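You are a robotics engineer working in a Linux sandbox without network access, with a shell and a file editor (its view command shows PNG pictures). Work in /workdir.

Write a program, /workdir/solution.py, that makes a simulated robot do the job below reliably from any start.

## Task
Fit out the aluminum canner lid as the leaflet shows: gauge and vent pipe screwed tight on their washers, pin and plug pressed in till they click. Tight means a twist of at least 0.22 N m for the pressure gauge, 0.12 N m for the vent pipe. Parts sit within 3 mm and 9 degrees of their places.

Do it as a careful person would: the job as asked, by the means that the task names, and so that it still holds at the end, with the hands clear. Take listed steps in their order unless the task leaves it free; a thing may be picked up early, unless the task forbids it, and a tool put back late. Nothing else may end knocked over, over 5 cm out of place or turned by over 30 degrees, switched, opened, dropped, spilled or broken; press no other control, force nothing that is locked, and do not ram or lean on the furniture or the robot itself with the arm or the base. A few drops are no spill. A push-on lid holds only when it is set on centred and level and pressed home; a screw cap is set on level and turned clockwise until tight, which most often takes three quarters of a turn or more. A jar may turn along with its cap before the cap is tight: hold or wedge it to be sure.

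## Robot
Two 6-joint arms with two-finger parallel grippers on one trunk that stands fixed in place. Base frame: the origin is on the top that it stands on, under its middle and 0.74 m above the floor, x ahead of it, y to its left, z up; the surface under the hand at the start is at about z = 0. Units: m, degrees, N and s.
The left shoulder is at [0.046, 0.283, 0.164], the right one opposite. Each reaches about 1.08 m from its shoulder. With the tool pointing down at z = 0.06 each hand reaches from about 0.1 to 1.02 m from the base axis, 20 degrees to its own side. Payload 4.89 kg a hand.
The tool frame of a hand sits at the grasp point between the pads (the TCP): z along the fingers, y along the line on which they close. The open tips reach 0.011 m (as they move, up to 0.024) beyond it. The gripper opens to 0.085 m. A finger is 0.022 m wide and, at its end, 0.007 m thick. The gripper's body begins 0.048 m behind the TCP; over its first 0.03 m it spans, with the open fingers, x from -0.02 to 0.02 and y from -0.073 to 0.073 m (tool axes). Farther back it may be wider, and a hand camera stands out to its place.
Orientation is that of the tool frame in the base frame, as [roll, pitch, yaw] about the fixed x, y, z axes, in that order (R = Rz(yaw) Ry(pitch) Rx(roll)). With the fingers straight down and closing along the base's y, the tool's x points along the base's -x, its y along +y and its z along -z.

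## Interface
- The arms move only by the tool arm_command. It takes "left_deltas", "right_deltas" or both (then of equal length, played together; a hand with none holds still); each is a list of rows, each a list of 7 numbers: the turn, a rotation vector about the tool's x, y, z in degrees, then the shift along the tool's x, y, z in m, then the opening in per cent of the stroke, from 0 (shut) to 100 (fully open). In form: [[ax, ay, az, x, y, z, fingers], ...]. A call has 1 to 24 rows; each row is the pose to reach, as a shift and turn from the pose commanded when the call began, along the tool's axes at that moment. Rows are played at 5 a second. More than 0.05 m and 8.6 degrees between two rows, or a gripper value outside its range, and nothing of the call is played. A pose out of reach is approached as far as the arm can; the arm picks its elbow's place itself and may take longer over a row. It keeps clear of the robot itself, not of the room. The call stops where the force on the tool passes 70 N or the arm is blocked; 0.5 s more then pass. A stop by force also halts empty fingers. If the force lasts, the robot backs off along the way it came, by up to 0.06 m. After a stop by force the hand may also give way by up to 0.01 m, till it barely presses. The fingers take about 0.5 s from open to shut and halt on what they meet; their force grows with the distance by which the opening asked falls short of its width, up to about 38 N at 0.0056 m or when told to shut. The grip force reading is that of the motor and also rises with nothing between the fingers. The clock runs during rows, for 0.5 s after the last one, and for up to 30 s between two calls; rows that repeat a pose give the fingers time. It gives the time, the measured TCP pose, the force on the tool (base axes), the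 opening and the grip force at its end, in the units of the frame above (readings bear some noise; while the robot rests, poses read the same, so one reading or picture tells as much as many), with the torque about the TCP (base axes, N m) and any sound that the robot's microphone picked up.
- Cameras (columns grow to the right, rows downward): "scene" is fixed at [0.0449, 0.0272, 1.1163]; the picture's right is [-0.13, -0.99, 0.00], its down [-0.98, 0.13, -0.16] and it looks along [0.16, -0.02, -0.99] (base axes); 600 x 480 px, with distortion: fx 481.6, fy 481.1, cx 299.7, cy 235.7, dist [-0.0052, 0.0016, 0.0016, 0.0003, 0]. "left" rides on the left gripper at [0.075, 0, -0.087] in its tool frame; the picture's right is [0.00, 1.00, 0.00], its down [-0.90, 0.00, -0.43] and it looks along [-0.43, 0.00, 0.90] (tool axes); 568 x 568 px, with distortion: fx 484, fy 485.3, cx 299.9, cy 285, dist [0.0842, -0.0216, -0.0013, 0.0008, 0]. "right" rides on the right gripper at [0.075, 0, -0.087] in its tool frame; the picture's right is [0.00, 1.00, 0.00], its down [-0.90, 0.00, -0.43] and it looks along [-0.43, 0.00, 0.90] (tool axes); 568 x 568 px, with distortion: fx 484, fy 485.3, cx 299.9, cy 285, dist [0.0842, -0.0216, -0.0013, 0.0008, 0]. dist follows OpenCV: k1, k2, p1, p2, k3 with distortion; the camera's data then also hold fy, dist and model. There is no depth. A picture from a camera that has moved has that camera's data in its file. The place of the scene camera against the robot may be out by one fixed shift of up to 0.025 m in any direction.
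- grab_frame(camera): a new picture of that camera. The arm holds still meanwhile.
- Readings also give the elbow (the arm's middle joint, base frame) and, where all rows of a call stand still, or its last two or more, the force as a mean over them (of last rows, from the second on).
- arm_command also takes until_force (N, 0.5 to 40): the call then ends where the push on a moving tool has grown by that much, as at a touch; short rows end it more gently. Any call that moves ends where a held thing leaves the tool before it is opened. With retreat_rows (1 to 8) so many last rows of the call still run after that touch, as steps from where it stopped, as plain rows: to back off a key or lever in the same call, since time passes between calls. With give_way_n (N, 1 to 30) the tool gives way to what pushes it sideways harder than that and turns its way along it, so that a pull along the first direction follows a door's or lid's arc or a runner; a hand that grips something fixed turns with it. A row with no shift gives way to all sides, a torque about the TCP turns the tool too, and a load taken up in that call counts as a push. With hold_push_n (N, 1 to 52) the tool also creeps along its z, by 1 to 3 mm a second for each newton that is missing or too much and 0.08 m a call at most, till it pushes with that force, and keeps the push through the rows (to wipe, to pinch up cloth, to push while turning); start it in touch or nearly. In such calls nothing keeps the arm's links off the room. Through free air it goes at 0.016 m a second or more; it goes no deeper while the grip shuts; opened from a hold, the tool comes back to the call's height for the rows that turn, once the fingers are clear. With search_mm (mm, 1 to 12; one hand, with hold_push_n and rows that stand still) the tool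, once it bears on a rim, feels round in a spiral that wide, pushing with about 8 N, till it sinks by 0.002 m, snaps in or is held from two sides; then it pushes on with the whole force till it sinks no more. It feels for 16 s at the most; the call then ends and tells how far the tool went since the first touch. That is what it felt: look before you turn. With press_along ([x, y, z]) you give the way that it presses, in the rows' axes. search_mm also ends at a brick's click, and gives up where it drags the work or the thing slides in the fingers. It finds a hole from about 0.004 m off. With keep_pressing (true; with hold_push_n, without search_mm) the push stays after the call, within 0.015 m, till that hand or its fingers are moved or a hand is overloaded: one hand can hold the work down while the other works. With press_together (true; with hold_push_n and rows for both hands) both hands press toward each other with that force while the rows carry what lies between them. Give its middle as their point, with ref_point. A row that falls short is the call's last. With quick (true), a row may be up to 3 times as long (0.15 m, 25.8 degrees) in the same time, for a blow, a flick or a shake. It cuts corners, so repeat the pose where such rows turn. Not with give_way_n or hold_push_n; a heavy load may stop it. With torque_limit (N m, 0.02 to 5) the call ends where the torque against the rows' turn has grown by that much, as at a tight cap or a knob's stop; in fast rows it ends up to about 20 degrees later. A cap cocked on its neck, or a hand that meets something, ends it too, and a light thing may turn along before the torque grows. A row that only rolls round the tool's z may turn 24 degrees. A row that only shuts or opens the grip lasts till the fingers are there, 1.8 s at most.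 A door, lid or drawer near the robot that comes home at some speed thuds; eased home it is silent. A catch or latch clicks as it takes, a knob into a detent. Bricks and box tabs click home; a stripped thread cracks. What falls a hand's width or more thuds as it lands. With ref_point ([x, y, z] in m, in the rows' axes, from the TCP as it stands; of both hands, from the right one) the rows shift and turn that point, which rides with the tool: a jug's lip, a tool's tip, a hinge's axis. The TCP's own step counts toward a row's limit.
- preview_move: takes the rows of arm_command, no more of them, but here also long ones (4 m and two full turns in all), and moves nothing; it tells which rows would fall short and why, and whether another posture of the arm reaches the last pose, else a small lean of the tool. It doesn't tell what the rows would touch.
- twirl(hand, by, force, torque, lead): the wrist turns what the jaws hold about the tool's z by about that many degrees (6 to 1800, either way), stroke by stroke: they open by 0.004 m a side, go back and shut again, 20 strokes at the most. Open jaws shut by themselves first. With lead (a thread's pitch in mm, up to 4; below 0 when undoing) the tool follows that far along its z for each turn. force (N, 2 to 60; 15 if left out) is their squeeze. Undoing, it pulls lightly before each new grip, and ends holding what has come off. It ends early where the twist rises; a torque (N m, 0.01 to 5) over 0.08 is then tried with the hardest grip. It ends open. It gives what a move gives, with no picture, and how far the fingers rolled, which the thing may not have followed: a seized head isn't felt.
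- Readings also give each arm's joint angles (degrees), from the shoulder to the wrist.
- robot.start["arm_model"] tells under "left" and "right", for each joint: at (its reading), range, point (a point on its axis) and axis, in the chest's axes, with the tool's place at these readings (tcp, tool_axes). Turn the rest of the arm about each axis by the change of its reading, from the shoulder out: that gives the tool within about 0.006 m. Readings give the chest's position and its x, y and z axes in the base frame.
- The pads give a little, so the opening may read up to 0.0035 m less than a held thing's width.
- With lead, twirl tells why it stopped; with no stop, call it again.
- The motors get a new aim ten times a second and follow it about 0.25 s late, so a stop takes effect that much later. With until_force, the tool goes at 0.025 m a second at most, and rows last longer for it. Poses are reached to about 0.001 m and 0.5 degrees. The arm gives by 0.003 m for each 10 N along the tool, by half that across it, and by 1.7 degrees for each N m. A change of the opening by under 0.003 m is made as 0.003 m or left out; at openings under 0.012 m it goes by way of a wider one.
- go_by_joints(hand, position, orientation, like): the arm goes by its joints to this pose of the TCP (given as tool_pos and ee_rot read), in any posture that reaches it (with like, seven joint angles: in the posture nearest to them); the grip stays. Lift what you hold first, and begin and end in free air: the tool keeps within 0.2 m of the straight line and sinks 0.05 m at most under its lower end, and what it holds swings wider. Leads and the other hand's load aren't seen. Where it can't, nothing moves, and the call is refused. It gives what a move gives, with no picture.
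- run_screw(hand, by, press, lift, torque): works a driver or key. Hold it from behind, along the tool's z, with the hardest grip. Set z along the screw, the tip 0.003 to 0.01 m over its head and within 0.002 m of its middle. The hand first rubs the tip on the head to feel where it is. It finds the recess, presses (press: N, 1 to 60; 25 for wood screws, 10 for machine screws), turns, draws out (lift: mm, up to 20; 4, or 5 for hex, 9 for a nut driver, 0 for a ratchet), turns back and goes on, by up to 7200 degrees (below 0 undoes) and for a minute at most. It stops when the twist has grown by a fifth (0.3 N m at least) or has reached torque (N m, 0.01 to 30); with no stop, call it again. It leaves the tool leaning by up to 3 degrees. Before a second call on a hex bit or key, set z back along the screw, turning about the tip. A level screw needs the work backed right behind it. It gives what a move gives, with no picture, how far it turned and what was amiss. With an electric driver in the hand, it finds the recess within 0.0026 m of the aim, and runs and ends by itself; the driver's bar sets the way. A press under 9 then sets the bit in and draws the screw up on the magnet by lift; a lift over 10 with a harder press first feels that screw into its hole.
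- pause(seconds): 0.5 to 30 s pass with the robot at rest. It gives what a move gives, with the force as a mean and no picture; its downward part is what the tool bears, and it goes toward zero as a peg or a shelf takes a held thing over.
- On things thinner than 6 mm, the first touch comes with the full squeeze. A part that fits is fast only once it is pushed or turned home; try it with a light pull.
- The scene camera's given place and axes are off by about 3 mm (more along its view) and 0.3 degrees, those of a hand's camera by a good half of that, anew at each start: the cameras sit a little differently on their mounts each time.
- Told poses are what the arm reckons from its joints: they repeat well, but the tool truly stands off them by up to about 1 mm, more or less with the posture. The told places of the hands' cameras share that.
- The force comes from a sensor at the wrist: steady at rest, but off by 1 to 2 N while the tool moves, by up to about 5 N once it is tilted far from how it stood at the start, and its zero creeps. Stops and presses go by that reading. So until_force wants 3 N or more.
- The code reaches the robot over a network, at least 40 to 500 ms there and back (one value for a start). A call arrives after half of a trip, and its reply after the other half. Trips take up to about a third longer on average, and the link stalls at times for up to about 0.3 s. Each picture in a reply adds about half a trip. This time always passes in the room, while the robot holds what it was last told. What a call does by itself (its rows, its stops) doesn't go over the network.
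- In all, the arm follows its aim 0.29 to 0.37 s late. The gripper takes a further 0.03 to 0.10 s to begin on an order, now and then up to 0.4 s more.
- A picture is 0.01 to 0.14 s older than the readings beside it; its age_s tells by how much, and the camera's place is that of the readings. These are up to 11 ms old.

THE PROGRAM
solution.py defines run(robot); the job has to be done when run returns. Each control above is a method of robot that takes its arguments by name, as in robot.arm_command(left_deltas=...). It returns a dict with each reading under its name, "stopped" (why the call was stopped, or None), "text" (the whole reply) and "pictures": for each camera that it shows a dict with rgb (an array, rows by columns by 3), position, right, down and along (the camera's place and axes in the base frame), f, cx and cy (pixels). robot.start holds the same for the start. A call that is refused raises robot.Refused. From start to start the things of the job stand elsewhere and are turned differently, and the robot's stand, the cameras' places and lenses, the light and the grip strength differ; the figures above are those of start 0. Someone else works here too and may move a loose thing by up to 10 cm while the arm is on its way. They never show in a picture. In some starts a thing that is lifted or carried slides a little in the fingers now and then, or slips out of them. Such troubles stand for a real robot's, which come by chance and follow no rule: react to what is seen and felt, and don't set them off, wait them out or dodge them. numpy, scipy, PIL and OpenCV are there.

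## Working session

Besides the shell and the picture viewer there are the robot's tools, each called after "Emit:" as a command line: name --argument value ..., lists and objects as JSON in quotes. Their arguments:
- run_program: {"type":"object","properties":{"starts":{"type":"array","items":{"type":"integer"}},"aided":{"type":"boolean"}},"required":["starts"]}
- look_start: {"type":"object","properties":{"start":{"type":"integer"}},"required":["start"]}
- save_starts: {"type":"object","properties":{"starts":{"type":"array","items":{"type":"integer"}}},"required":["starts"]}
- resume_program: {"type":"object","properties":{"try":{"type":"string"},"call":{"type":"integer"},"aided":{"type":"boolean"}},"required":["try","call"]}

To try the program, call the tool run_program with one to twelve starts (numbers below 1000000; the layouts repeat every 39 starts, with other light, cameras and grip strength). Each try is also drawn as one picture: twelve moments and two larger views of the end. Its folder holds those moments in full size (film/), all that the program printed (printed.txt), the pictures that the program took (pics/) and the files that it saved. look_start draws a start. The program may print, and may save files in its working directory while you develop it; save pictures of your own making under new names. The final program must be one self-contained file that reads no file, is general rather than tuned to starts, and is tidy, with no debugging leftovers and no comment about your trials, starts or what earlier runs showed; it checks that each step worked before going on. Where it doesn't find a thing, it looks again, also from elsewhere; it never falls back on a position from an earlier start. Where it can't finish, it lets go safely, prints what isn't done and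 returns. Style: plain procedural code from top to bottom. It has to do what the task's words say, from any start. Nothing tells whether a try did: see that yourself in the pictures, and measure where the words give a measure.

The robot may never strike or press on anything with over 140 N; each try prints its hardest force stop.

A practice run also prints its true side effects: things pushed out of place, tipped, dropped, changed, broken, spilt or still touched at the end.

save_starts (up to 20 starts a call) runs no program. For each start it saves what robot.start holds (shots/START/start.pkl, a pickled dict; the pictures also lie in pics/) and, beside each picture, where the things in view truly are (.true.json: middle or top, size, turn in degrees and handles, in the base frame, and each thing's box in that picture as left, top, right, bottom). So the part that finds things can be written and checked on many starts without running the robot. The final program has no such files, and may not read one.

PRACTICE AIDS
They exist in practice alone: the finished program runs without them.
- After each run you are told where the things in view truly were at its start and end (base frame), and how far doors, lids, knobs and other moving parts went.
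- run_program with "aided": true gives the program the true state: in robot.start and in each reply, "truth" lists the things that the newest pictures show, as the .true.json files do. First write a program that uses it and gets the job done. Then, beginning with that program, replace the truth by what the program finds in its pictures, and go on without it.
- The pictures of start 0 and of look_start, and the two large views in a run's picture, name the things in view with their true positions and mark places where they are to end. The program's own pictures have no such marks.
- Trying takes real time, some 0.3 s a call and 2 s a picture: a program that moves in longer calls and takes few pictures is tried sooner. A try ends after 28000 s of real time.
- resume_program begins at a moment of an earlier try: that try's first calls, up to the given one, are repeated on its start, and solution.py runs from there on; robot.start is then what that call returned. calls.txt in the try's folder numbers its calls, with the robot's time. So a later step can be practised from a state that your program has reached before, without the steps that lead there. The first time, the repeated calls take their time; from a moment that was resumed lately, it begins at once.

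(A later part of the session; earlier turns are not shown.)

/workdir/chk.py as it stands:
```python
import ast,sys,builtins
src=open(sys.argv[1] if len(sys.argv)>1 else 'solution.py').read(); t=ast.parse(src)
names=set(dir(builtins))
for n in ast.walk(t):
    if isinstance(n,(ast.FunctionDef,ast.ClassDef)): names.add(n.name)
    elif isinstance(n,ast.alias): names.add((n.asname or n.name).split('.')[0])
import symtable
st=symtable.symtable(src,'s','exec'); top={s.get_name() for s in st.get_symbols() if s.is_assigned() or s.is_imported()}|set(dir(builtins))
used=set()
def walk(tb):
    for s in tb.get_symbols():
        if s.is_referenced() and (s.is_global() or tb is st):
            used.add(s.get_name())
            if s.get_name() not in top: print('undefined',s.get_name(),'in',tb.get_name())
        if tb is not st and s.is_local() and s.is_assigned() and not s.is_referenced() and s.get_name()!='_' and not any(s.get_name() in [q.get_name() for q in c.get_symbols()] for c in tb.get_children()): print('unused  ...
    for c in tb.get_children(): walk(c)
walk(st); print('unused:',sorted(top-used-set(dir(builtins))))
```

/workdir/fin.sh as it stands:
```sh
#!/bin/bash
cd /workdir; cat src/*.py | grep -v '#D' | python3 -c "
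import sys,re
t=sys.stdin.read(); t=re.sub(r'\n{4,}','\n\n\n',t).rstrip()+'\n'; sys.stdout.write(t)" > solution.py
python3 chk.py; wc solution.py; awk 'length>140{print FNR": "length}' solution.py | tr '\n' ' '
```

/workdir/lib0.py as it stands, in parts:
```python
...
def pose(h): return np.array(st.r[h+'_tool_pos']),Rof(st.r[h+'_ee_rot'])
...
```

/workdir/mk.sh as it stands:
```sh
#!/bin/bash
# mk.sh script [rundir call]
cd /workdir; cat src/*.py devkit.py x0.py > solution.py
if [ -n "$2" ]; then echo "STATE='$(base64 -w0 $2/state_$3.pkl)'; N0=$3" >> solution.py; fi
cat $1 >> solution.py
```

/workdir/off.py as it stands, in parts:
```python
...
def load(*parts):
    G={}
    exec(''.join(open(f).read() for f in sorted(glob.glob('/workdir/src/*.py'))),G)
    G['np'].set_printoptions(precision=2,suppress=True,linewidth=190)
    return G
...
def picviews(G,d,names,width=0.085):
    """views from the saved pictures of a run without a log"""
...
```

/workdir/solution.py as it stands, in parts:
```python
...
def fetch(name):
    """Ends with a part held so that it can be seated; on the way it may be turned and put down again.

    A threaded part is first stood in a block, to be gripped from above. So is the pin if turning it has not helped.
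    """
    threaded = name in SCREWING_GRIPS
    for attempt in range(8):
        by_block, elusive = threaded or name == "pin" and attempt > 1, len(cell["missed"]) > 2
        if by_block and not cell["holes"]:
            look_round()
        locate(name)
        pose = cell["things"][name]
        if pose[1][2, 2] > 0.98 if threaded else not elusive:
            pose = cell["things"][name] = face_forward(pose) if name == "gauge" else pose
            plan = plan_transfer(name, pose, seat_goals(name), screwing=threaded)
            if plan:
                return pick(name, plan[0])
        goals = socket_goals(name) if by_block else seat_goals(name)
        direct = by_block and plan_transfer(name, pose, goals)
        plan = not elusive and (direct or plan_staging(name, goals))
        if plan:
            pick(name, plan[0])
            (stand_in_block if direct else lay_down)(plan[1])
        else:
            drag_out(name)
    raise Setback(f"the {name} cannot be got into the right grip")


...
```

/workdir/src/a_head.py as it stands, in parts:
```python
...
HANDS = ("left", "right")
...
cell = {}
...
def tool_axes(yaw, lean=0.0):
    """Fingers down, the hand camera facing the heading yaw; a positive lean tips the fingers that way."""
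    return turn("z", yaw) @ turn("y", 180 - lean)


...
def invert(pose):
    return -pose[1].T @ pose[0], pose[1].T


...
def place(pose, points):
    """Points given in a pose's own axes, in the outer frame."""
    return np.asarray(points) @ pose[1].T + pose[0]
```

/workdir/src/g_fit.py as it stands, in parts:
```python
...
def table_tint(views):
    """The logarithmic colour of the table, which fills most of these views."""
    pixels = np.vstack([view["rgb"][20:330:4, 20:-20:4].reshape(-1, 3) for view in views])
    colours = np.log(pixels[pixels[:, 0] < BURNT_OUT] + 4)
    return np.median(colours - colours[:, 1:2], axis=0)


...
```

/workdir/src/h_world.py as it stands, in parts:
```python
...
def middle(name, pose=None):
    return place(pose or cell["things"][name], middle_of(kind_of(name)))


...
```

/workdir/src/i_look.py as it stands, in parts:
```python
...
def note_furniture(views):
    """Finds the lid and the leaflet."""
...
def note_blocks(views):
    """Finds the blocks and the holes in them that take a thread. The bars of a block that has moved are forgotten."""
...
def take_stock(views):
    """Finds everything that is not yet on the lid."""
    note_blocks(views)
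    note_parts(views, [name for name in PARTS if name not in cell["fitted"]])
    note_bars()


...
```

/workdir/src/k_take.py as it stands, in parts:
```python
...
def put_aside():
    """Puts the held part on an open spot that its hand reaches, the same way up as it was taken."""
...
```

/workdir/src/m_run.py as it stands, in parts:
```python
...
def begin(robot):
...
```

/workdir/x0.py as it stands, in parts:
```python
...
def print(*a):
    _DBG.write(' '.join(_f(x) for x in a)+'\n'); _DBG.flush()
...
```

```bash
cd /workdir && cat src/l_seat.py; sed -n 150,175p src/d_move.py
```

```text
# ---------------------------------------------------------------- seating the parts

# For each part: its hole, the part that it goes on, and in mm the height of its seat, how deep it goes
# from a first touch, and how far above the seat it may stop and still count as gone in.
SEATS = {"plug": ("plug", None, 30, 9, 7.5), "pin": ("pin", None, 30.5, 13, 10.5),
         "blue washer": ("vent", None, 30, 2, 0), "red washer": ("gauge", None, 30, 2, 0),
         "vent": ("vent", "blue washer", 33, 11, 6.5), "gauge": ("gauge", "red washer", 33, 11, 6.5),
         "regulator": ("vent", "vent", 49, 22, 13),
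         "ring 1": ("vent", "regulator", 53, 43, 13), "ring 2": ("vent", "regulator", 63, 33, 8)}
TWISTS = {"vent": 0.12, "gauge": 0.22}
THREAD_PITCH, FEWEST_DEGREES = 1.0, 540


def seat_of(name):
    """A part's pose on the lid, in the lid's axes."""
    hole, _, height = SEATS[name][:3]
    return np.array([*LID_HOLES[hole][:2], height]) * MM, np.eye(3)


def seat_goals(name):
    """The poses in which a part may be set on. The gauge takes just over three turns, and is to end facing the vent."""
    position, axes = compose(cell["lid"], seat_of(name))
    return [(position, axes @ turn("z", yaw)) for yaw in ([22] if name == "gauge" else YAWS)]


def find_lid():
    """Measures anew where the lid is, from one side after the other."""
    views, hands = [], [cell["holder"]] if cell["held"] else HANDS
    for distance in (0.38, 0.45, 0.42, 0.5):
        views.append(look_at(cell["lid"][0] + LID_TOP * UP, views[-1:], distance, hands))
        pose, _ = see_lid(views[-1], cell["lid"][0], 0.22)
        print('  find_lid',list(_),pose and (pose[0]-cell['lid'][0])*1e3) #D
        if pose:
            return set_lid(pose)
    raise Setback("the lid is not to be found")


def offset_seen(view, name):
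    """How far off its seat a view shows a part, or None."""
    seat = compose(cell["lid"], seat_of(name))
    score, seen = see_seated([view], name, seat)
    print('  seen',name,round(score,2),(seen[0] - seat[0])*1e3); dbg(view,'seated '+name,seen) #D
    return seen[0] - seat[0] if score > 0.35 else None


def in_place(name):
    """Whether a washer lies in its recess or the regulator sits on the vent pipe, as seen from one of three sides."""
    find_lid()
    point, views = middle(name, compose(cell["lid"], seat_of(name))), []
    for _ in range(3):
        views.append(look_at(point, views, 0.25, without=[name, "vent", "ring 1", "ring 2"]))
        offset = offset_seen(views[-1], name)
        if offset is not None and norm(offset) < (0.002 if "washer" in name else 0.006):
            return True
    return False


def aim_at_seat(name):
    """The tool pose that seats the held part, after a last look at the seat."""
    hand, hold, (_, under, _, depth, _) = cell["holder"], invert(cell["in hand"]), SEATS[name]
    views = []
    for _ in range(3):
        ease, goal = best_setting(name, hand, hold, width_of(hand), seat_goals(name))
        if ease == -np.inf:
            raise Setback(f"the {name} cannot be set in place with this grip")
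        mark = np.r_[goal[0][:2], {"vent": 0.04, "regulator": 0.09}.get(under, 0.0295)]
        view = peek(shifted(compose(goal, hold), max(depth - 11, 0) * MM * UP), mark, views)
        views.append(view)
        if under in ("vent", "regulator"):
            offset = offset_seen(view, under)
        else:
            hole = hole_near(view, mark, 0.004)
            offset = None if hole is None or under and offset_seen(view, under) is None else hole - mark
        print('  offset',offset if offset is None else offset*1e3) #D
        # A ring darkens the view of the regulator's knob, which then only tells that it is there.
        if offset is not None and under == "regulator" and norm(offset) < 0.006:
            return compose(goal, hold)
        if offset is not None and norm(offset) < 0.003:
            set_lid(shifted(cell["lid"], offset))
            return compose(shifted(goal, offset), hold)
        find_lid()
    if under and under != "vent":
        del cell["fitted"][under]
    raise Setback(f"the seat of the {name} is not to be seen")


def press_in(name, tool, depth, slack):
    """Presses the pin or the plug in till it clicks: as it is held, and then, if need be, with the shut finger tips."""
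    hand = cell["holder"]
    push_down(hand, insert(tool, depth, slack, push=12), 45)
    glide(hand, (pose_of(hand)[0], tool[1]))
    let_go(hand)
    if not cell["clicked"]:
        top = place(cell["things"][name], points_of(name)[:, 2].max() * UP)
        tools = [(np.r_[seat_goals(name)[0][0][:2], top[2] + tip_reach(0) + 0.012], tool_axes(yaw)) for yaw in YAWS]
        tool = tools[ease_of(hand, tools, 0, support(top)).argmax()]
        cell["opening"][hand] = 0
        travel(hand, tool)
        free = force_on(hand)[2]
        approach(hand, shifted(tool, -0.022 * UP))
        push_down(hand, free, 58)
        settle(hand, shifted(tool, 0.03 * UP), 0.01)
    if not cell["clicked"]:
        raise Setback(f"the {name} does not click")


def lay_washer(name, tool):
    """Lets a washer go just above its recess, with the tips clear of the rim, and looks that it lies in it."""
    hand = cell["holder"]
    travel(hand, shifted(tool, 0.025 * UP))
    settle(hand, shifted(tool, 0.012 * UP))
    glide(hand, shifted(tool, 0.0038 * UP), 0.002)
    rep(hand,'  over'); trh() #D
    let_go(hand)
    cell["things"][name] = compose(cell["lid"], seat_of(name))
    offset = offset_seen(snap(hand), name)
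    if offset is None or norm(offset) > 0.002:
        raise Setback(f"the {name} does not lie in its recess")


def twist_on(hand, angle=0):
    """The torque about the upright after a turn by an angle, as the mean of some readings, since a tight grip chatters."""
    tool = rolled(cell["aim"][hand], angle)
    return float(np.mean([play(hand, [tool] * rows)[hand + "_ft_torque"][2] for rows in (2, 1, 1, 1, 1, 1, 1)]))


def tighten(hand, free):
    """Turns on by small steps, till the part has borne its twist at rest after three of them; whether it has."""
    twists = []
    for _ in range(15):
        twists.append(twist_on(hand, 2) - free)
        print('    tighten',round(twists[-1],2)) #D
        if sum(twist > TWISTS[cell["held"]] for twist in twists) == 3:
            return True
    return False


def square_dial(hand):
    """Tightens the gauge a little further while its dial is still short of facing the vent pipe."""
    for _ in range(8):
        _, axes = compose(invert(cell["lid"]), compose(pose_of(hand), cell["in hand"]))
        print('    dial',round(wrap(heading(axes[:, 0]), 180),1)); tr('pressure gauge','aluminum lid') #D
        if wrap(heading(axes[:, 0]), 180) > 4:
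            play(hand, [rolled(cell["aim"][hand], 2)] * 2)


def twirl_vent(hand):
    """Turns the vent pipe with the robot's own strokes; whether it got tight, and after how many degrees."""
    turned = 0
    for _ in range(4):
        reply = call("twirl", hand=hand, by=750, lead=THREAD_PITCH, force=20, torque=1.8 * TWISTS["vent"])
        cell["aim"][hand], cell["opening"][hand] = pose_of(hand), width_of(hand)
        turned += reply.get("fingers rolled", 0)
        rep(hand,'  twirl'); tr('vent pipe') #D
        if "torque asked for" in (reply["stopped"] or ""):
            free = twist_on(hand)
            grip(hand, cell["grip width"] - SQUEEZE)
            if tighten(hand, free):
                return True, turned
    return False, turned


def turn_gauge(hand):
    """Like twirl_vent, but by half turns, since the dial needs a wider opening between strokes than twirl makes."""
    free, turned = twist_on(hand), 0
    for _ in range(12):
        start, roll = cell["aim"][hand], -joints_of(hand)[5] * mirror(hand)[1]
        if roll > 60:
            grip(hand, 0.072)
            play(hand, [rolled(start, -angle) for angle in (*range(18, 181, 18), 180)])
            grip(hand, cell["grip width"] - SQUEEZE)
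            check_grip()
            start, roll = cell["aim"][hand], roll - 180
        angles = np.linspace(0, 150 - roll, int((150 - roll) / (7.6 if turned < 800 else 3.8)) + 2)[1:]
        reply = play(hand, [rolled(backed(start, -THREAD_PITCH * MM / 2), angle) for angle in angles], torque_limit=0.12)
        turned += -joints_of(hand)[5] * mirror(hand)[1] - roll
        rep(hand,f'  stroke {turned:.0f}') #D
        if reply["stopped"] and tighten(hand, free):
            square_dial(hand)
            return True, turned
    return False, turned


def screw_in(name, tool):
    """Grips the part anew over the middle of its hole and screws it tight. One that has not caught is lifted out again."""
    hand, turned = cell["holder"], 0
    grip(hand, cell["grip width"] + 0.01)
    settle(hand, shifted(tool, min(cell["aim"][hand][0][2] - tool[0][2], 0.004) * UP), 0.003)
    grip(hand, cell["grip width"] - SQUEEZE)
    if not still_held():
        raise Setback(f"the {name} does not stand in its hole")
    cell["grip width"] = width_of(hand)
    play(hand, [shifted(cell["aim"][hand], -MM * UP)] * 2)
    for _ in range(2):
        tight, degrees = (twirl_vent if name == "vent" else turn_gauge)(hand)
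        turned += degrees
        if tight and turned > FEWEST_DEGREES:
            return let_go(hand)
        grip(hand, cell["grip width"] - SQUEEZE)
        if approach(hand, shifted(cell["aim"][hand], 0.016 * UP)) < 0.003:
            raise Setback(f"the {name} has not caught its thread")
    let_go(hand)
    raise Impasse(f"the {name} is stuck in its thread")


def fit(name):
    """Brings one part to its place."""
    fetch(name)
    tool, (depth, slack) = aim_at_seat(name), np.array(SEATS[name][3:]) * MM
    if name in ("plug", "pin"):
        press_in(name, tool, depth, slack)
    elif "washer" in name:
        lay_washer(name, tool)
    elif name in SCREWING_GRIPS:
        insert(tool, depth, slack)
        screw_in(name, tool)
    else:
        insert(tool, depth, slack)
        let_go(cell["holder"])
    marks = np.r_[marks[1] / 2, marks[1:-1], marks[-1] - marks[1] / 2, marks[-1], marks[-1]]
    tcp, axes, _ = forward(hand, np.stack([np.interp(marks, rows, column) for column in joints.T], axis=1))
    reply = play(hand, list(zip(tcp, axes)))
    learn_aim(hand)
    if "left the tool" in (reply["stopped"] or ""):
        check_grip()
        return travel_to_joints(hand, goal)
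    if reply["stopped"] or norm(pose_of(hand)[0] - tcp[-1]) > 0.012:
        cell["blocked"][hand].append(goal)
        raise Setback(f"the {hand} arm did not get there: {reply['stopped'] or 'it fell short'}")


def park(hand):
    if np.abs(joints_of(hand) - PARKED).max() > 5:
        travel_to_joints(hand, PARKED)


def travel(hand, pose):
    """Parks the other arm and brings this one to a pose."""
    park(HANDS[hand == "left"])
    goal = inverse(hand, *pose)[0]
    if not np.isfinite(goal).all():
        raise Setback(f"a pose is out of the {hand} arm's reach")
    travel_to_joints(hand, goal)
```

```bash
cd /workdir && cat > x12.py <<'E'
_to_do=to_do
def to_do(): return [n for n in _to_do() if n in ('pin',)]
def check_lid(): pass
DEV_MOST=2
E
./mk.sh x12.py && python3 - <<'E'
t=open('/workdir/solution.py').read()
a='name == "pin" and attempt > 1'; b='if pose[1][2, 2] > 0.98 if threaded else not elusive:'
assert a in t and b in t
t=t.replace(a,'name == "pin"').replace(b,'if pose[1][2, 2] > 0.98 if threaded else not elusive and attempt > 0:')
open('/workdir/solution.py','w').write(t)
E
python3 -c "import ast;ast.parse(open('/workdir/solution.py').read())"; grep -n "def scan" -A32 src/g_fit.py; grep -n '"pin"' src/*.py | head -20; cat x0.py | head -40
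```

```text
248:def scan(view, kind, spot, reach, cues):
249-    """For each resting tilt, the pose within reach of a spot that a coarse search likes best, with its likeness."""
250-    span = span_of(kind)
251-    pitch, found = span / 14, []
252-    in_hole = {0: [0]} if kind == "pin" and spot[2] == BLOCK_TOP else {}
253-    for tilt, yaws in {**RESTS[kind], **in_hole}.items():
254-        centre = place(resting(kind, spot, 0, tilt), middle_of(kind))
255-        sight, best = window(view, kind, centre, 2 * span + reach, pitch, cues), (0.0, None)
256-        if max(values.max() for values in sight["maps"].values()) < 0.3:
257-            continue
258-        for yaw in yaws:
259-            pose = resting(kind, spot, yaw, tilt)
260-            parts = stencils(sight, kind, pose, 57)
261-            scores = [cv2.matchTemplate(values, stencil, cv2.TM_CCORR) for values, stencil, _ in parts]
262-            scores = np.average(scores, axis=0, weights=[part[2] for part in parts])
263-            _, score, _, peak = cv2.minMaxLoc(scores)
264-            if score > best[0]:
265-                best = score, shifted(pose, np.r_[(np.array(peak) - len(scores) // 2) * pitch, 0])
266-        found += [best] if best[1] else []
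267-    return found
src/f_lid.py:6:LID_HOLES = {"pin": (-74, -4, 29.5, 8.5), "plug": (74, -4, 29.5, 12.5),
src/f_lid.py:45:    heads = {"pin", "plug"} & set(cell["fitted"])
src/g_fit.py:35:    "pin": [lathe("steel", (-13, 3), (-10, 4), (0, 4)), lathe("gold", (0, 8.5), (11, 8.5), (12, 7.5))],
src/g_fit.py:54:    "pin": {90: ALL_ROUND, 180: [0]}, "plug": {0: [0], 180: [0], 90: ALL_ROUND, 54: ALL_ROUND},
src/g_fit.py:252:    in_hole = {0: [0]} if kind == "pin" and spot[2] == BLOCK_TOP else {}
src/h_world.py:7:PARTS = ("plug", "pin", "blue washer", "red washer", "vent", "gauge", "regulator", "ring 1", "ring 2")
src/h_world.py:10:TELLTALES = {"pin": ("gold", 14), "plug": ("black", 20), "vent": ("gold", 16), "gauge": ("steel", 42),
src/j_hands.py:7:GRIPS = {"pin": ((0, 0, 0), (0, 0, 11), 17, ANY_SPIN), "plug": ((0, 0, 0), (0, 0, 8), 22, ANY_SPIN),
src/j_hands.py:87:    if kind in ("pin", "plug", "vent") and abs(goal[1][2, 2]) < 0.1:
src/k_take.py:269:        by_block, elusive = threaded or name == "pin" and attempt > 1, len(cell["missed"]) > 2
src/l_seat.py:7:SEATS = {"plug": ("plug", None, 30, 9, 7.5), "pin": ("pin", None, 30.5, 13, 10.5),
src/l_seat.py:212:    if name in ("plug", "pin"):
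def TR(n): return cell['robot'].truth[n]
_DBG=open('dbg.txt','w')
def _f(x):
    if isinstance(x,np.ndarray): return '['+' '.join(f'{v:.1f}' for v in x.ravel())+']'
    return str(x)
def print(*a):
    _DBG.write(' '.join(_f(x) for x in a)+'\n'); _DBG.flush()
def rep(h,tag=''):
    n=cell['now']; print(tag,'|#%d'%cell['robot'].n,'p',np.array(n[h+'_tool_pos'])*1e3,'F',np.array(n[h+'_ft_force']),'Tz',n[h+'_ft_torque'][2],'w',round(n[h+'_grip_width']*1e3,1),(n['stopped'] or '').split(':')[-1][:45],{k:v for k,v in n.items() if k not in('stopped','text','time','truth','pictures','chest position','chest axes') and not k.startswith(('left_','right_','stopped')) and 'joints allow' not in k and k!='stops so far'} or '')
def tr(*names):
    for t in cell['robot'].last_truth:
        if t['name'] in names: print('     TRUE',t['name'],np.array(t['centre'])*1e3,'yaw',t['yaw'],'tilt',t['tilt'],np.array(t['foot_top_z'])*1e3)
def site(n,z): return place(cell['lid'],[LID_HOLES[n][0]*MM,LID_HOLES[n][1]*MM,z])
def dbg(view,kind,pose,size=240):
    c=place(pose,middle_of(kind)); half=max(0.03,1.6*span_of(kind)); pitch=half/(size//2)
    im=overhead(view,view['rgb'],c,half,pitch)[...,::-1].clip(0,255).astype(np.uint8).copy()
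    for (m,a,b),col in zip(stencils(window(view,kind,c,half,pitch,{}),kind,pose,len(im)),[(0,255,0),(255,0,255)]):
        a=np.uint8(a>0) if a.ndim==2 else np.uint8(np.abs(a).sum(2)>np.abs(a).max()/4)
        im[(a>0)&(cv2.erode(a,np.ones((3,3)))==0)&((np.indices(a.shape).sum(0)//3)%2==0)]=col
    cv2.imwrite(f"d{cell['robot'].n:03d}_{kind.split()[0]}.png",im)
import time as _time
DEV_MOST=5
def dev_start(robot):
    global _T0
    _T0=_time.time(); np.set_printoptions(precision=1); return _Rec(robot)
def dev_state():
    if 'STATE' in globals():
        import base64; cell.update(_pk.loads(base64.b64decode(STATE))); cell['n0']=N0; snap('left')
def dev_step(name):
    h=cell.get('holder') or 'right'; play(h,[cell['aim'][h]])
    n=cell['robot'].n+cell.get('n0',0)
    _pk.dump({k:v for k,v in cell.items() if k not in('robot','now','last view')},open(f"state_{n}.pkl",'wb'))
    print('=====',name,'#',n,'t',round(cell['now']['time']),'wall',round(_time.time()-_T0),'cpu',round(_time.process_time()))
NM={'pin':'lock pin','plug':'safety plug','vent':'vent pipe','gauge':'pressure gauge','regulator':'weight regulator','ring 1':'weight ring','ring 2':'weight ring','red washer':'red washer','blue washer':'blue washer'}

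def near_truth(n,p):
    c=[t for t in cell['robot'].last_truth if t['name']==NM[n]]
    return min(c,key=lambda t:norm(np.array(t['centre'])-p)) if c else None
def terr(n,pose,tag=''):
    t=near_truth(n,middle(n,pose))
```

Emit:
run_program --starts '[438,2,14,22,29,37]' --aided true

```text
start 438: the program ran to its end; ended at 324 s after 118 calls; force stops 0; side effects: none; picture: runs/062_start438/film.png
truly, at the start (base frame, m): aluminum lid middle [0.233, -0.094, 0.016], turned 0.0 degrees; red washer middle [0.336, -0.351, 0.028], turned -96.0 degrees; blue washer middle [0.284, -0.345, 0.028], turned -96.0 degrees; weight regulator middle [0.292, -0.463, 0.024], turned -85.0 degrees; weight ring middle [0.166, 0.315, 0.005], turned 0.0 degrees; weight ring middle [0.223, 0.24, 0.005], turned 150.0 degrees; pressure gauge middle [0.311, 0.087, 0.012], turned 105.0 degrees; vent pipe middle [0.081, 0.106, 0.009], turned -93.0 degrees; lock pin middle [0.314, 0.345, 0.009], turned -29.0 degrees; safety plug middle [0.258, -0.264, 0.01], turned -123.0 degrees; leaflet middle [0.593, 0.039, 0.133], turned -108.0 degrees; fitting block middle [0.29, 0.15, 0.009], turned -90.0 degrees
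truly, at the end (base frame, m): aluminum lid middle [0.233, -0.094, 0.016], turned 0.0 degrees; red washer middle [0.336, -0.351, 0.028], turned -96.0 degrees; blue washer middle [0.284, -0.345, 0.028], turned -96.0 degrees; weight regulator middle [0.292, -0.463, 0.024], turned -85.0 degrees; weight ring middle [0.166, 0.315, 0.005], turned 0.0 degrees; weight ring middle [0.223, 0.24, 0.005], turned 150.0 degrees; pressure gauge middle [0.311, 0.087, 0.012], turned 105.0 degrees; vent pipe middle [0.081, 0.106, 0.009], turned -93.0 degrees; lock pin middle [0.159, -0.099, 0.03], turned 61.0 degrees; safety plug middle [0.258, -0.264, 0.01], turned -123.0 degrees

start 2: the program ran to its end; ended at 459 s after 161 calls; force stops 0; side effects: none; picture: runs/062_start2/film.png
truly, at the start (base frame, m): aluminum lid middle [0.284, 0.02, 0.016], turned -91.0 degrees; red washer middle [0.364, -0.291, 0.028], turned -86.0 degrees; blue washer middle [0.312, -0.294, 0.028], turned -86.0 degrees; weight regulator middle [0.427, -0.19, 0.024], turned 97.0 degrees; weight ring middle [0.235, 0.339, 0.005], turned 26.0 degrees; weight ring middle [0.308, 0.333, 0.005], turned 167.0 degrees; lock pin middle [0.174, 0.394, 0.009], turned -103.0 degrees; safety plug middle [0.174, -0.185, 0.01], turned 45.0 degrees; leaflet middle [0.583, -0.021, 0.133], turned -93.0 degrees; washer block middle [0.312, -0.294, 0.013], turned -86.0 degrees
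truly, at the end (base frame, m): aluminum lid middle [0.284, 0.02, 0.016], turned -91.0 degrees; red washer middle [0.364, -0.291, 0.028], turned -86.0 degrees; blue washer middle [0.312, -0.294, 0.028], turned -86.0 degrees; weight regulator middle [0.427, -0.19, 0.024], turned 97.0 degrees; vent pipe middle [0.434, 0.246, 0.009], turned -80.0 degrees; lock pin middle [0.281, 0.094, 0.03], turned -37.0 degrees; safety plug middle [0.174, -0.185, 0.01], turned 45.0 degrees

start 14: the program ran to its end; ended at 284 s after 124 calls; force stops 0; side effects: none; picture: runs/062_start14/film.png
truly, at the start (base frame, m): aluminum lid middle [0.356, -0.046, 0.016], turned -81.0 degrees; red washer middle [0.403, -0.34, 0.028], turned -105.0 degrees; blue washer middle [0.353, -0.326, 0.028], turned -105.0 degrees; weight regulator middle [0.159, -0.135, 0.024], turned -99.0 degrees; weight ring middle [0.343, 0.342, 0.005], turned 49.0 degrees; weight ring middle [0.294, 0.414, 0.005], turned 73.0 degrees; pressure gauge middle [0.462, 0.187, 0.041], turned -111.0 degrees; vent pipe middle [0.19, 0.37, 0.009], turned -134.0 degrees; lock pin middle [0.248, 0.317, 0.009], turned 86.0 degrees; safety plug middle [0.16, -0.324, 0.01], turned 29.0 degrees; leaflet middle [0.64, -0.136, 0.133], turned -89.0 degrees; washer block middle [0.353, -0.326, 0.013], turned -105.0 degrees
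truly, at the end (base frame, m): aluminum lid middle [0.356, -0.046, 0.016], turned -81.0 degrees; red washer middle [0.403, -0.34, 0.028], turned -105.0 degrees; blue washer middle [0.353, -0.326, 0.028], turned -105.0 degrees; lock pin middle [0.341, 0.026, 0.03], turned 7.0 degrees

start 22: the program ran to its end; ended at 354 s after 142 calls; force stops 0; side effects: none; picture: runs/062_start22/film.png
truly, at the start (base frame, m): aluminum lid middle [0.23, -0.045, 0.016], turned 1.0 degrees; red washer middle [0.326, -0.264, 0.028], turned -56.0 degrees; blue washer middle [0.283, -0.293, 0.028], turned -56.0 degrees; weight regulator middle [0.184, -0.466, 0.024], turned 65.0 degrees; weight ring middle [0.499, 0.22, 0.005], turned -84.0 degrees; weight ring middle [0.089, 0.209, 0.005], turned -12.0 degrees; vent pipe middle [0.382, 0.155, 0.009], turned 85.0 degrees; lock pin middle [0.267, 0.412, 0.009], turned -150.0 degrees; safety plug middle [0.277, -0.379, 0.01], turned -110.0 degrees; leaflet middle [0.61, -0.157, 0.133], turned -95.0 degrees; fitting block middle [0.277, 0.213, 0.009], turned -92.0 degrees; washer block middle [0.283, -0.293, 0.013], turned -56.0 degrees
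truly, at the end (base frame, m): aluminum lid middle [0.23, -0.045, 0.016], turned 1.0 degrees; blue washer middle [0.283, -0.293, 0.028], turned -56.0 degrees; weight ring middle [0.499, 0.22, 0.005], turned -84.0 degrees; pressure gauge middle [0.418, 0.438, 0.012], turned -55.0 degrees; vent pipe middle [0.382, 0.155, 0.009], turned 85.0 degrees; lock pin middle [0.156, -0.051, 0.031], turned -59.0 degrees

start 29: the program ran to its end; ended at 299 s after 142 calls; force stops 0; side effects: none; picture: runs/062_start29/film.png
truly, at the start (base frame, m): aluminum lid middle [0.357, -0.004, 0.016], turned -91.0 degrees; red washer middle [0.335, -0.275, 0.028], turned -94.0 degrees; blue washer middle [0.283, -0.271, 0.028], turned -94.0 degrees; weight regulator middle [0.168, -0.354, 0.024], turned -168.0 degrees; weight ring middle [0.498, 0.245, 0.005], turned 90.0 degrees; weight ring middle [0.3, 0.46, 0.005], turned 73.0 degrees; pressure gauge middle [0.443, 0.313, 0.012], turned -140.0 degrees; vent pipe middle [0.097, 0.13, 0.009], turned -150.0 degrees; lock pin middle [0.44, 0.224, 0.009], turned -111.0 degrees; safety plug middle [0.049, -0.139, 0.01], turned 73.0 degrees; leaflet middle [0.654, 0.064, 0.133], turned -89.0 degrees; fitting block middle [0.29, 0.25, 0.009], turned -90.0 degrees; washer block middle [0.283, -0.271, 0.013], turned -94.0 degrees
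truly, at the end (base frame, m): aluminum lid middle [0.357, -0.004, 0.016], turned -91.0 degrees; red washer middle [0.335, -0.275, 0.028], turned -94.0 degrees; blue washer middle [0.283, -0.271, 0.028], turned -94.0 degrees; weight regulator middle [0.168, -0.354, 0.024], turned -168.0 degrees; weight ring middle [0.498, 0.245, 0.005], turned 90.0 degrees; weight ring middle [0.3, 0.46, 0.005], turned 73.0 degrees; pressure gauge middle [0.443, 0.313, 0.012], turned -140.0 degrees; vent pipe middle [0.097, 0.13, 0.009], turned -150.0 degrees; lock pin middle [0.355, 0.07, 0.03], turned 44.0 degrees; safety plug middle [0.049, -0.139, 0.01], turned 73.0 degrees

start 37: the program ran to its end; ended at 277 s after 122 calls; force stops 0; side effects: none; picture: runs/062_start37/film.png
truly, at the start (base frame, m): aluminum lid middle [0.288, -0.079, 0.016], turned 87.0 degrees; red washer middle [0.327, -0.335, 0.028], turned -81.0 degrees; blue washer middle [0.276, -0.343, 0.028], turned -81.0 degrees; weight regulator middle [0.208, -0.458, 0.024], turned -28.0 degrees; weight ring middle [0.427, 0.31, 0.005], turned 56.0 degrees; weight ring middle [0.103, 0.308, 0.005], turned -130.0 degrees; vent pipe middle [0.134, 0.238, 0.009], turned 159.0 degrees; lock pin middle [0.32, 0.124, 0.009], turned 173.0 degrees; safety plug middle [0.245, -0.416, 0.01], turned -24.0 degrees; leaflet middle [0.59, -0.054, 0.133], turned -102.0 degrees
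truly, at the end (base frame, m): aluminum lid middle [0.288, -0.079, 0.016], turned 87.0 degrees; blue washer middle [0.276, -0.343, 0.028], turned -81.0 degrees; pressure gauge middle [0.312, 0.319, 0.012], turned -143.0 degrees; lock pin middle [0.288, -0.153, 0.03], turned -77.0 degrees
```

```bash
cd /workdir; for s in 438 2 14 22 29 37; do echo "## $s"; grep -E "plan|Setback|insert|hole|SEATED|inspect pin|pick" runs/062_start$s/dbg.txt | cut -c1-150; done
```

```text
## 438
  inspect pin 0.88 0.88 [314.1 345.5 8.5] [-0.1 0.0 -0.1] 90 2.6
  plan pin staged
  pick pin right 0.9 [0.1 -0.0 0.0] lean 0 open 0.029 worth 3.76
  inspect pin 0.68 0.85 [424.9 356.6 8.5] [-0.4 -0.6 -1.1] 90 25.7
  pick pin right 0.93 [0.1 -0.1 0.0] lean 15 open 0.029 worth 1.98
  insert 0 0 short 4.0 |#107 p [164.6 -88.3 59.6] F [0.0 -2.1 15.1] Tz -0.11 w 16.8  
     SEATED pin true-belief [0.1 -0.5 0.0] tilt 1 0 yaw 61.0 0
## 2
  inspect pin 0.75 0.75 [173.2 394.3 8.5] [0.2 0.0 -0.2] 90 3.0
  plan pin staged
  pick pin right 0.89 [0.3 0.1 0.0] lean 45 open 0.037 worth 1.14
Setback with the pin: the fingers missed the pin.
  inspect pin 0.82 0.84 [203.9 436.3 8.5] [-0.1 -0.1 -0.2] 90 5.1
  plan pin staged
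  pick pin left 0.85 [-0.7 0.1 0.0] lean 45 open 0.037 worth 1.61
  inspect pin 0.84 0.85 [427.8 428.8 8.5] [-0.0 -0.0 -0.3] 90 0.1
  pick pin left 0.82 [0.2 0.2 0.0] lean 20 open 0.029 worth 0.53
  insert 0 0 short 2.9 |#152 p [294.7 107.5 53.1] F [-2.7 0.6 10.8] Tz 0.22 w 16.6  
     SEATED pin true-belief [0.9 0.3 0.0] tilt 2 0 yaw -37.0 -91
## 14
  inspect pin 0.88 0.89 [247.5 317.1 8.5] [-0.0 0.0 -0.0] 90 1.3
  plan pin block
  pick pin left 0.87 [0.4 0.2 0.0] lean 20 open 0.029 worth 0.42
  hole [-0.1 -0.3 0.0]
  insert 0 0 short 0.7 |#81 p [297.1 209.6 38.9] F [-2.7 0.8 1.5] Tz 0.28 w 16.8  
  inspect pin 0.83 0.87 [279.7 199.6 17.5] [0.1 0.0 -1.2] 0 1.6
  pick pin right 0.93 [0.1 -0.9 0.0] lean 0 open 0.029 worth 3.55
  insert 0 0 short 4.1 |#113 p [341.5 26.4 60.6] F [-2.8 -1.9 12.6] Tz 0.01 w 16.8  
     SEATED pin true-belief [0.1 0.0 0.0] tilt 1 0 yaw 7.0 -81
## 22
  inspect pin 0.88 0.89 [267.1 411.6 8.5] [0.0 0.0 -0.2] 90 1.2
  plan pin staged
  pick pin right 0.93 [0.5 0.1 0.0] lean 0 open 0.029 worth 3.63
  inspect pin 0.89 0.89 [275.1 373.8 8.5] [0.0 0.1 -0.1] 90 0.8
  plan pin block
  pick pin right 0.88 [0.2 -0.5 0.0] lean 20 open 0.029 worth 0.41
  hole [0.6 -0.6 0.0]
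  insert 0 0 short 0.2 |#108 p [337.0 193.7 38.4] F [-3.2 -1.4 4.5] Tz -0.53 w 16.8  
  inspect pin 0.88 0.91 [326.3 210.9 17.5] [-0.2 0.4 -1.1] 0 4.7
  pick pin right 0.93 [-0.0 -0.5 0.0] lean 0 open 0.029 worth 3.44
  insert 0 0 short 3.7 |#134 p [155.9 -51.2 60.2] F [-2.4 -2.5 15.4] Tz -0.02 w 16.8  
     SEATED pin true-belief [-0.1 0.4 1.0] tilt 0 0 yaw -59.0 1
## 29
  inspect pin 0.86 0.86 [439.9 223.8 8.5] [-0.1 -0.1 -0.2] 90 7.3
  plan pin block
  pick pin left 0.84 [0.1 0.8 0.0] lean 20 open 0.029 worth 0.48
  hole [-0.2 -1.0 0.0]
  insert 0 0 short -0.4 |#80 p [290.4 267.7 37.8] F [1.1 -1.9 0.8] Tz -0.14 w 16.8  
  inspect pin 0.74 0.77 [280.5 250.7 17.5] [0.1 0.1 -1.0] 0 1.2
  pick pin right 0.93 [-0.5 -0.2 0.0] lean 0 open 0.029 worth 3.55
  insert 0 0 short 3.8 |#110 p [355.2 70.3 60.3] F [-2.0 -0.8 12.3] Tz 0.01 w 16.8  
     SEATED pin true-belief [0.0 -0.0 0.0] tilt 1 0 yaw 44.0 -91
## 37
  inspect pin 0.9 0.9 [319.7 123.5 8.5] [0.1 0.1 -0.4] 90 0.3
  plan pin block
  pick pin left 0.82 [0.5 0.1 0.0] lean 20 open 0.029 worth 0.63
  hole [-0.1 -0.1 0.0]
  insert 0 0 short -0.3 |#82 p [293.9 185.7 37.9] F [-2.3 -0.3 5.7] Tz -0.27 w 16.9  
  inspect pin 0.83 0.85 [280.0 200.0 17.5] [0.0 0.0 -0.8] 0 1.4
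  pick pin right 0.93 [-0.6 0.2 0.0] lean 0 open 0.029 worth 3.42
  insert 0 0 short 4.2 |#112 p [288.5 -152.6 60.7] F [-0.8 -0.8 12.6] Tz 0.01 w 16.9  
     SEATED pin true-belief [-0.1 -0.1 0.0] tilt 1 0 yaw -77.0 87
```

```bash
cd /workdir && ./fin.sh | tail -2 && cat > t75.py <<'E'
import off,pickle,glob,time
G=off.load(); globals().update({k:v for k,v in G.items() if not k.startswith('__')})
np.set_printoptions(precision=3,suppress=True)
d='runs/060_start444'
s=pickle.load(open(sorted(glob.glob('shots/*/start.pkl'))[0],'rb'))
class R: start=s
begin(R)
A=off.picviews(G,d,'010_left 012_left 015_left 017_left 026_right 029_right 031_right 034_right'.split())
B=off.picviews(G,d,'325_right 327_right 329_right 331_right 337_left 340_left 342_left 344_left'.split())
for h in HANDS: cell['tint'][h]=table_tint([v for v in A if v['hand']==h])
for V in (A,B):
    note_furniture(V); note_blocks(V)
    print([(b,place(cell['things'][b],p)) for b,p in cell['holes']])
take_stock(A)
print(sorted(cell['things']))
# put_aside with either hand
calls=[]
G['lay_down']=lambda g: calls.append(g[0])
for hand in HANDS:
  for name in ('regulator','plug','ring 1'):
    if name not in cell['things']: continue
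    p=cell['things'][name]
    hold=(np.array([0,0,0.02]),tool_axes(0))
    cell.update({'held':name,'holder':hand,'in hand':invert(hold),'taken as':np.eye(3)})
    t=time.time(); put_aside(); print(hand,name,middle(name),calls[-1],round(time.time()-t,1))
E
python3 t75.py
```

```text
unused: ['run']
 2013 12807 98467 solution.py
[('block 2', array([0.331, 0.299, 0.018])), ('block 2', array([0.391, 0.301, 0.018]))]
[('block 2', array([0.332, 0.299, 0.018])), ('block 2', array([0.391, 0.3  , 0.018]))]
['bar 1', 'bar 2', 'block 1', 'block 2', 'blue washer', 'gauge', 'leaflet', 'pin', 'plug', 'red washer', 'regulator', 'ring 1', 'ring 2', 'vent']
left regulator [ 0.51  -0.149  0.024] [ 0.425 -0.275  0.   ] 0.0
left plug [0.195 0.003 0.01 ] [ 0.425 -0.275  0.009] 0.0
left ring 1 [0.179 0.35  0.005] [ 0.425 -0.275  0.   ] 0.0Traceback (most recent call last):
  File "/workdir/t75.py", line 25, in <module>
    t=time.time(); put_aside(); print(hand,name,middle(name),calls[-1],round(time.time()-t,1))
                   ~~~~~~~~~^^
  File "<string>", line 1675, in put_aside
  File "<string>", line 261, in width_of
KeyError: 'right_grip_width'
```

```bash
cd /workdir && cat off.py; python3 - <<'E'
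import pickle,glob
s=pickle.load(open(sorted(glob.glob('/workdir/shots/*/start.pkl'))[0],'rb'))
print([k for k in s])
E
```

```text
import glob,sys,pickle,data,os
def load(*parts):
    G={}
    exec(''.join(open(f).read() for f in sorted(glob.glob('/workdir/src/*.py'))),G)
    G['np'].set_printoptions(precision=2,suppress=True,linewidth=190)
    return G
def views(G,d):
    s,F=data.frames(d); cell=G['cell']; G['read_arms'](s)
    cell['mount']={h:(G['CAMERA_PLACE'].copy(),G['CAMERA_AXES'].copy()) for h in G['HANDS']}
    V=[]
    for f in F:
        cell['now']=f['now']; v=G['make_view'](f['hand'],f['pic']); v['truth']=f['truth']; v['i']=f['i']; v['pic']=f['pic']; v['now']=f['now']; V.append(v)
    return s,V
NAMES={'pin':'lock pin','plug':'safety plug','vent':'vent pipe','gauge':'pressure gauge','regulator':'weight regulator','ring':'weight ring','red washer':'red washer','blue washer':'blue washer'}
def prepare(G,d):
    """views with tint and (right) mount calibrated"""
    s,V=views(G,d); cell=G['cell']; np=G['np']
    cell['tint']={h:G['table_tint']([v for v in V if v['hand']==h and G['camera_of'](v)[0][2]>0.35]) for h in G['HANDS']}
    T=[t for v in V for t in v['truth'] if t['name']=='aluminum lid'][-1]; lid=G['level_pose'](*T['centre'][:2],T['yaw'])
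    for h in G['HANDS']:
        cell['mount'][h],l,e=G['fit_mount'](h,[v for v in V if v['hand']==h],lid)
    cell['lid']=l
    return s,V
def overlay(G,view,kind,pose,size=180,steel={}):
    np=G['np']; cv2=G['cv2']
    c=G['place'](pose,G['middle_of'](kind)); half=1.6*G['span_of'](kind); pitch=half/(size//2)
    im=G['overhead'](view,view['rgb'],c,half,pitch)[...,::-1].clip(0,255).astype(np.uint8).copy()
    s=G['window'](view,kind,c,half,pitch,steel)
    for (m,a,b),col in zip(G['stencils'](s,kind,pose,len(im)),[(0,255,0),(255,0,255)]):
        a=np.uint8(a>0) if a.ndim==2 else np.uint8(np.abs(a).sum(2)>np.abs(a).max()/4)
        im[(a>0)&(cv2.erode(a,np.ones((3,3)))==0)&((np.indices(a.shape).sum(0)//3)%2==0)]=col
    return im
def state(G,run,n,upto=None):
    import logs
    d=glob.glob('/workdir/runs/'+run)[0]; L=logs.load(d); cell=G['cell']
    cell.update(pickle.load(open(f'{d}/state_{n}.pkl','rb'))); cell['now']=[r for k,_,r in L[:(upto or n)+1] if k!='grab_frame'][-1]
    i=max(i for i in range((upto or n)+1) if L[i][0]=='grab_frame'); h=L[i][1]['camera']; now=cell['now']
    cell['now']=[r for k,_,r in L[:i] if k!='grab_frame'][-1]; cell['last view']=G['make_view'](h,L[i][2]['pictures'][h]); cell['now']=now
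    return L
def truth(L,name,upto=None):
    return [t for _,_,r in L[:upto] for t in r.get('truth') or [] if t['name']==name]
def picviews(G,d,names,width=0.085):
    """views from the saved pictures of a run without a log"""
    import json,cv2
    np=G['np']; cell=G['cell']; V=[]
    cell['mount']={h:(G['CAMERA_PLACE'].copy(),G['CAMERA_AXES'].copy()) for h in G['HANDS']}
    for n in names:
        j=json.load(open(f'{d}/pics/{n}.json')); h=n.split('_')[1]; j['rgb']=cv2.imread(f'{d}/pics/{n}.png')[...,::-1]
        tool=G['compose']((np.array(j['position']),np.array([j['right'],j['down'],j['along']]).T),G['invert'](cell['mount'][h]))
        cell['now']={h+'_tool_pos':tool[0],h+'_ee_rot':G['Rotation'].from_matrix(tool[1]).as_euler('xyz',degrees=True),h+'_grip_width':width}
        v=G['make_view'](h,j); v['name']=n; V.append(v)
    return V
['stopped', 'text', 'time', 'left_tool_pos', 'left_ee_rot', 'left_ft_force', 'left_ft_torque', 'left_grip_width', 'left_gripper_force', 'left_joint angles', 'left_elbow', 'right_tool_pos', 'right_ee_rot', 'right_ft_force', 'right_ft_torque', 'right_grip_width', 'right_gripper_force', 'right_joint angles', 'right_elbow', 'chest position', 'chest axes', 'pictures', 'arm_model']
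```

```bash
cd /workdir && sed -i 's/^calls=\[\]/calls=[]; cell["now"]=s/' t75.py && python3 t75.py | tail -6; cp solution.py old/solution_063.py; cp -r src old/src_063
```

```text
left regulator [ 0.51  -0.149  0.024] [ 0.425 -0.275  0.   ] 0.0
left plug [0.195 0.003 0.01 ] [ 0.425 -0.275  0.009] 0.0
left ring 1 [0.179 0.35  0.005] [ 0.425 -0.275  0.   ] 0.0
right regulator [ 0.51  -0.149  0.024] [ 0.425 -0.275  0.   ] 0.0
right plug [0.195 0.003 0.01 ] [ 0.425 -0.275  0.009] 0.0
right ring 1 [0.179 0.35  0.005] [ 0.425 -0.275  0.   ] 0.0
```

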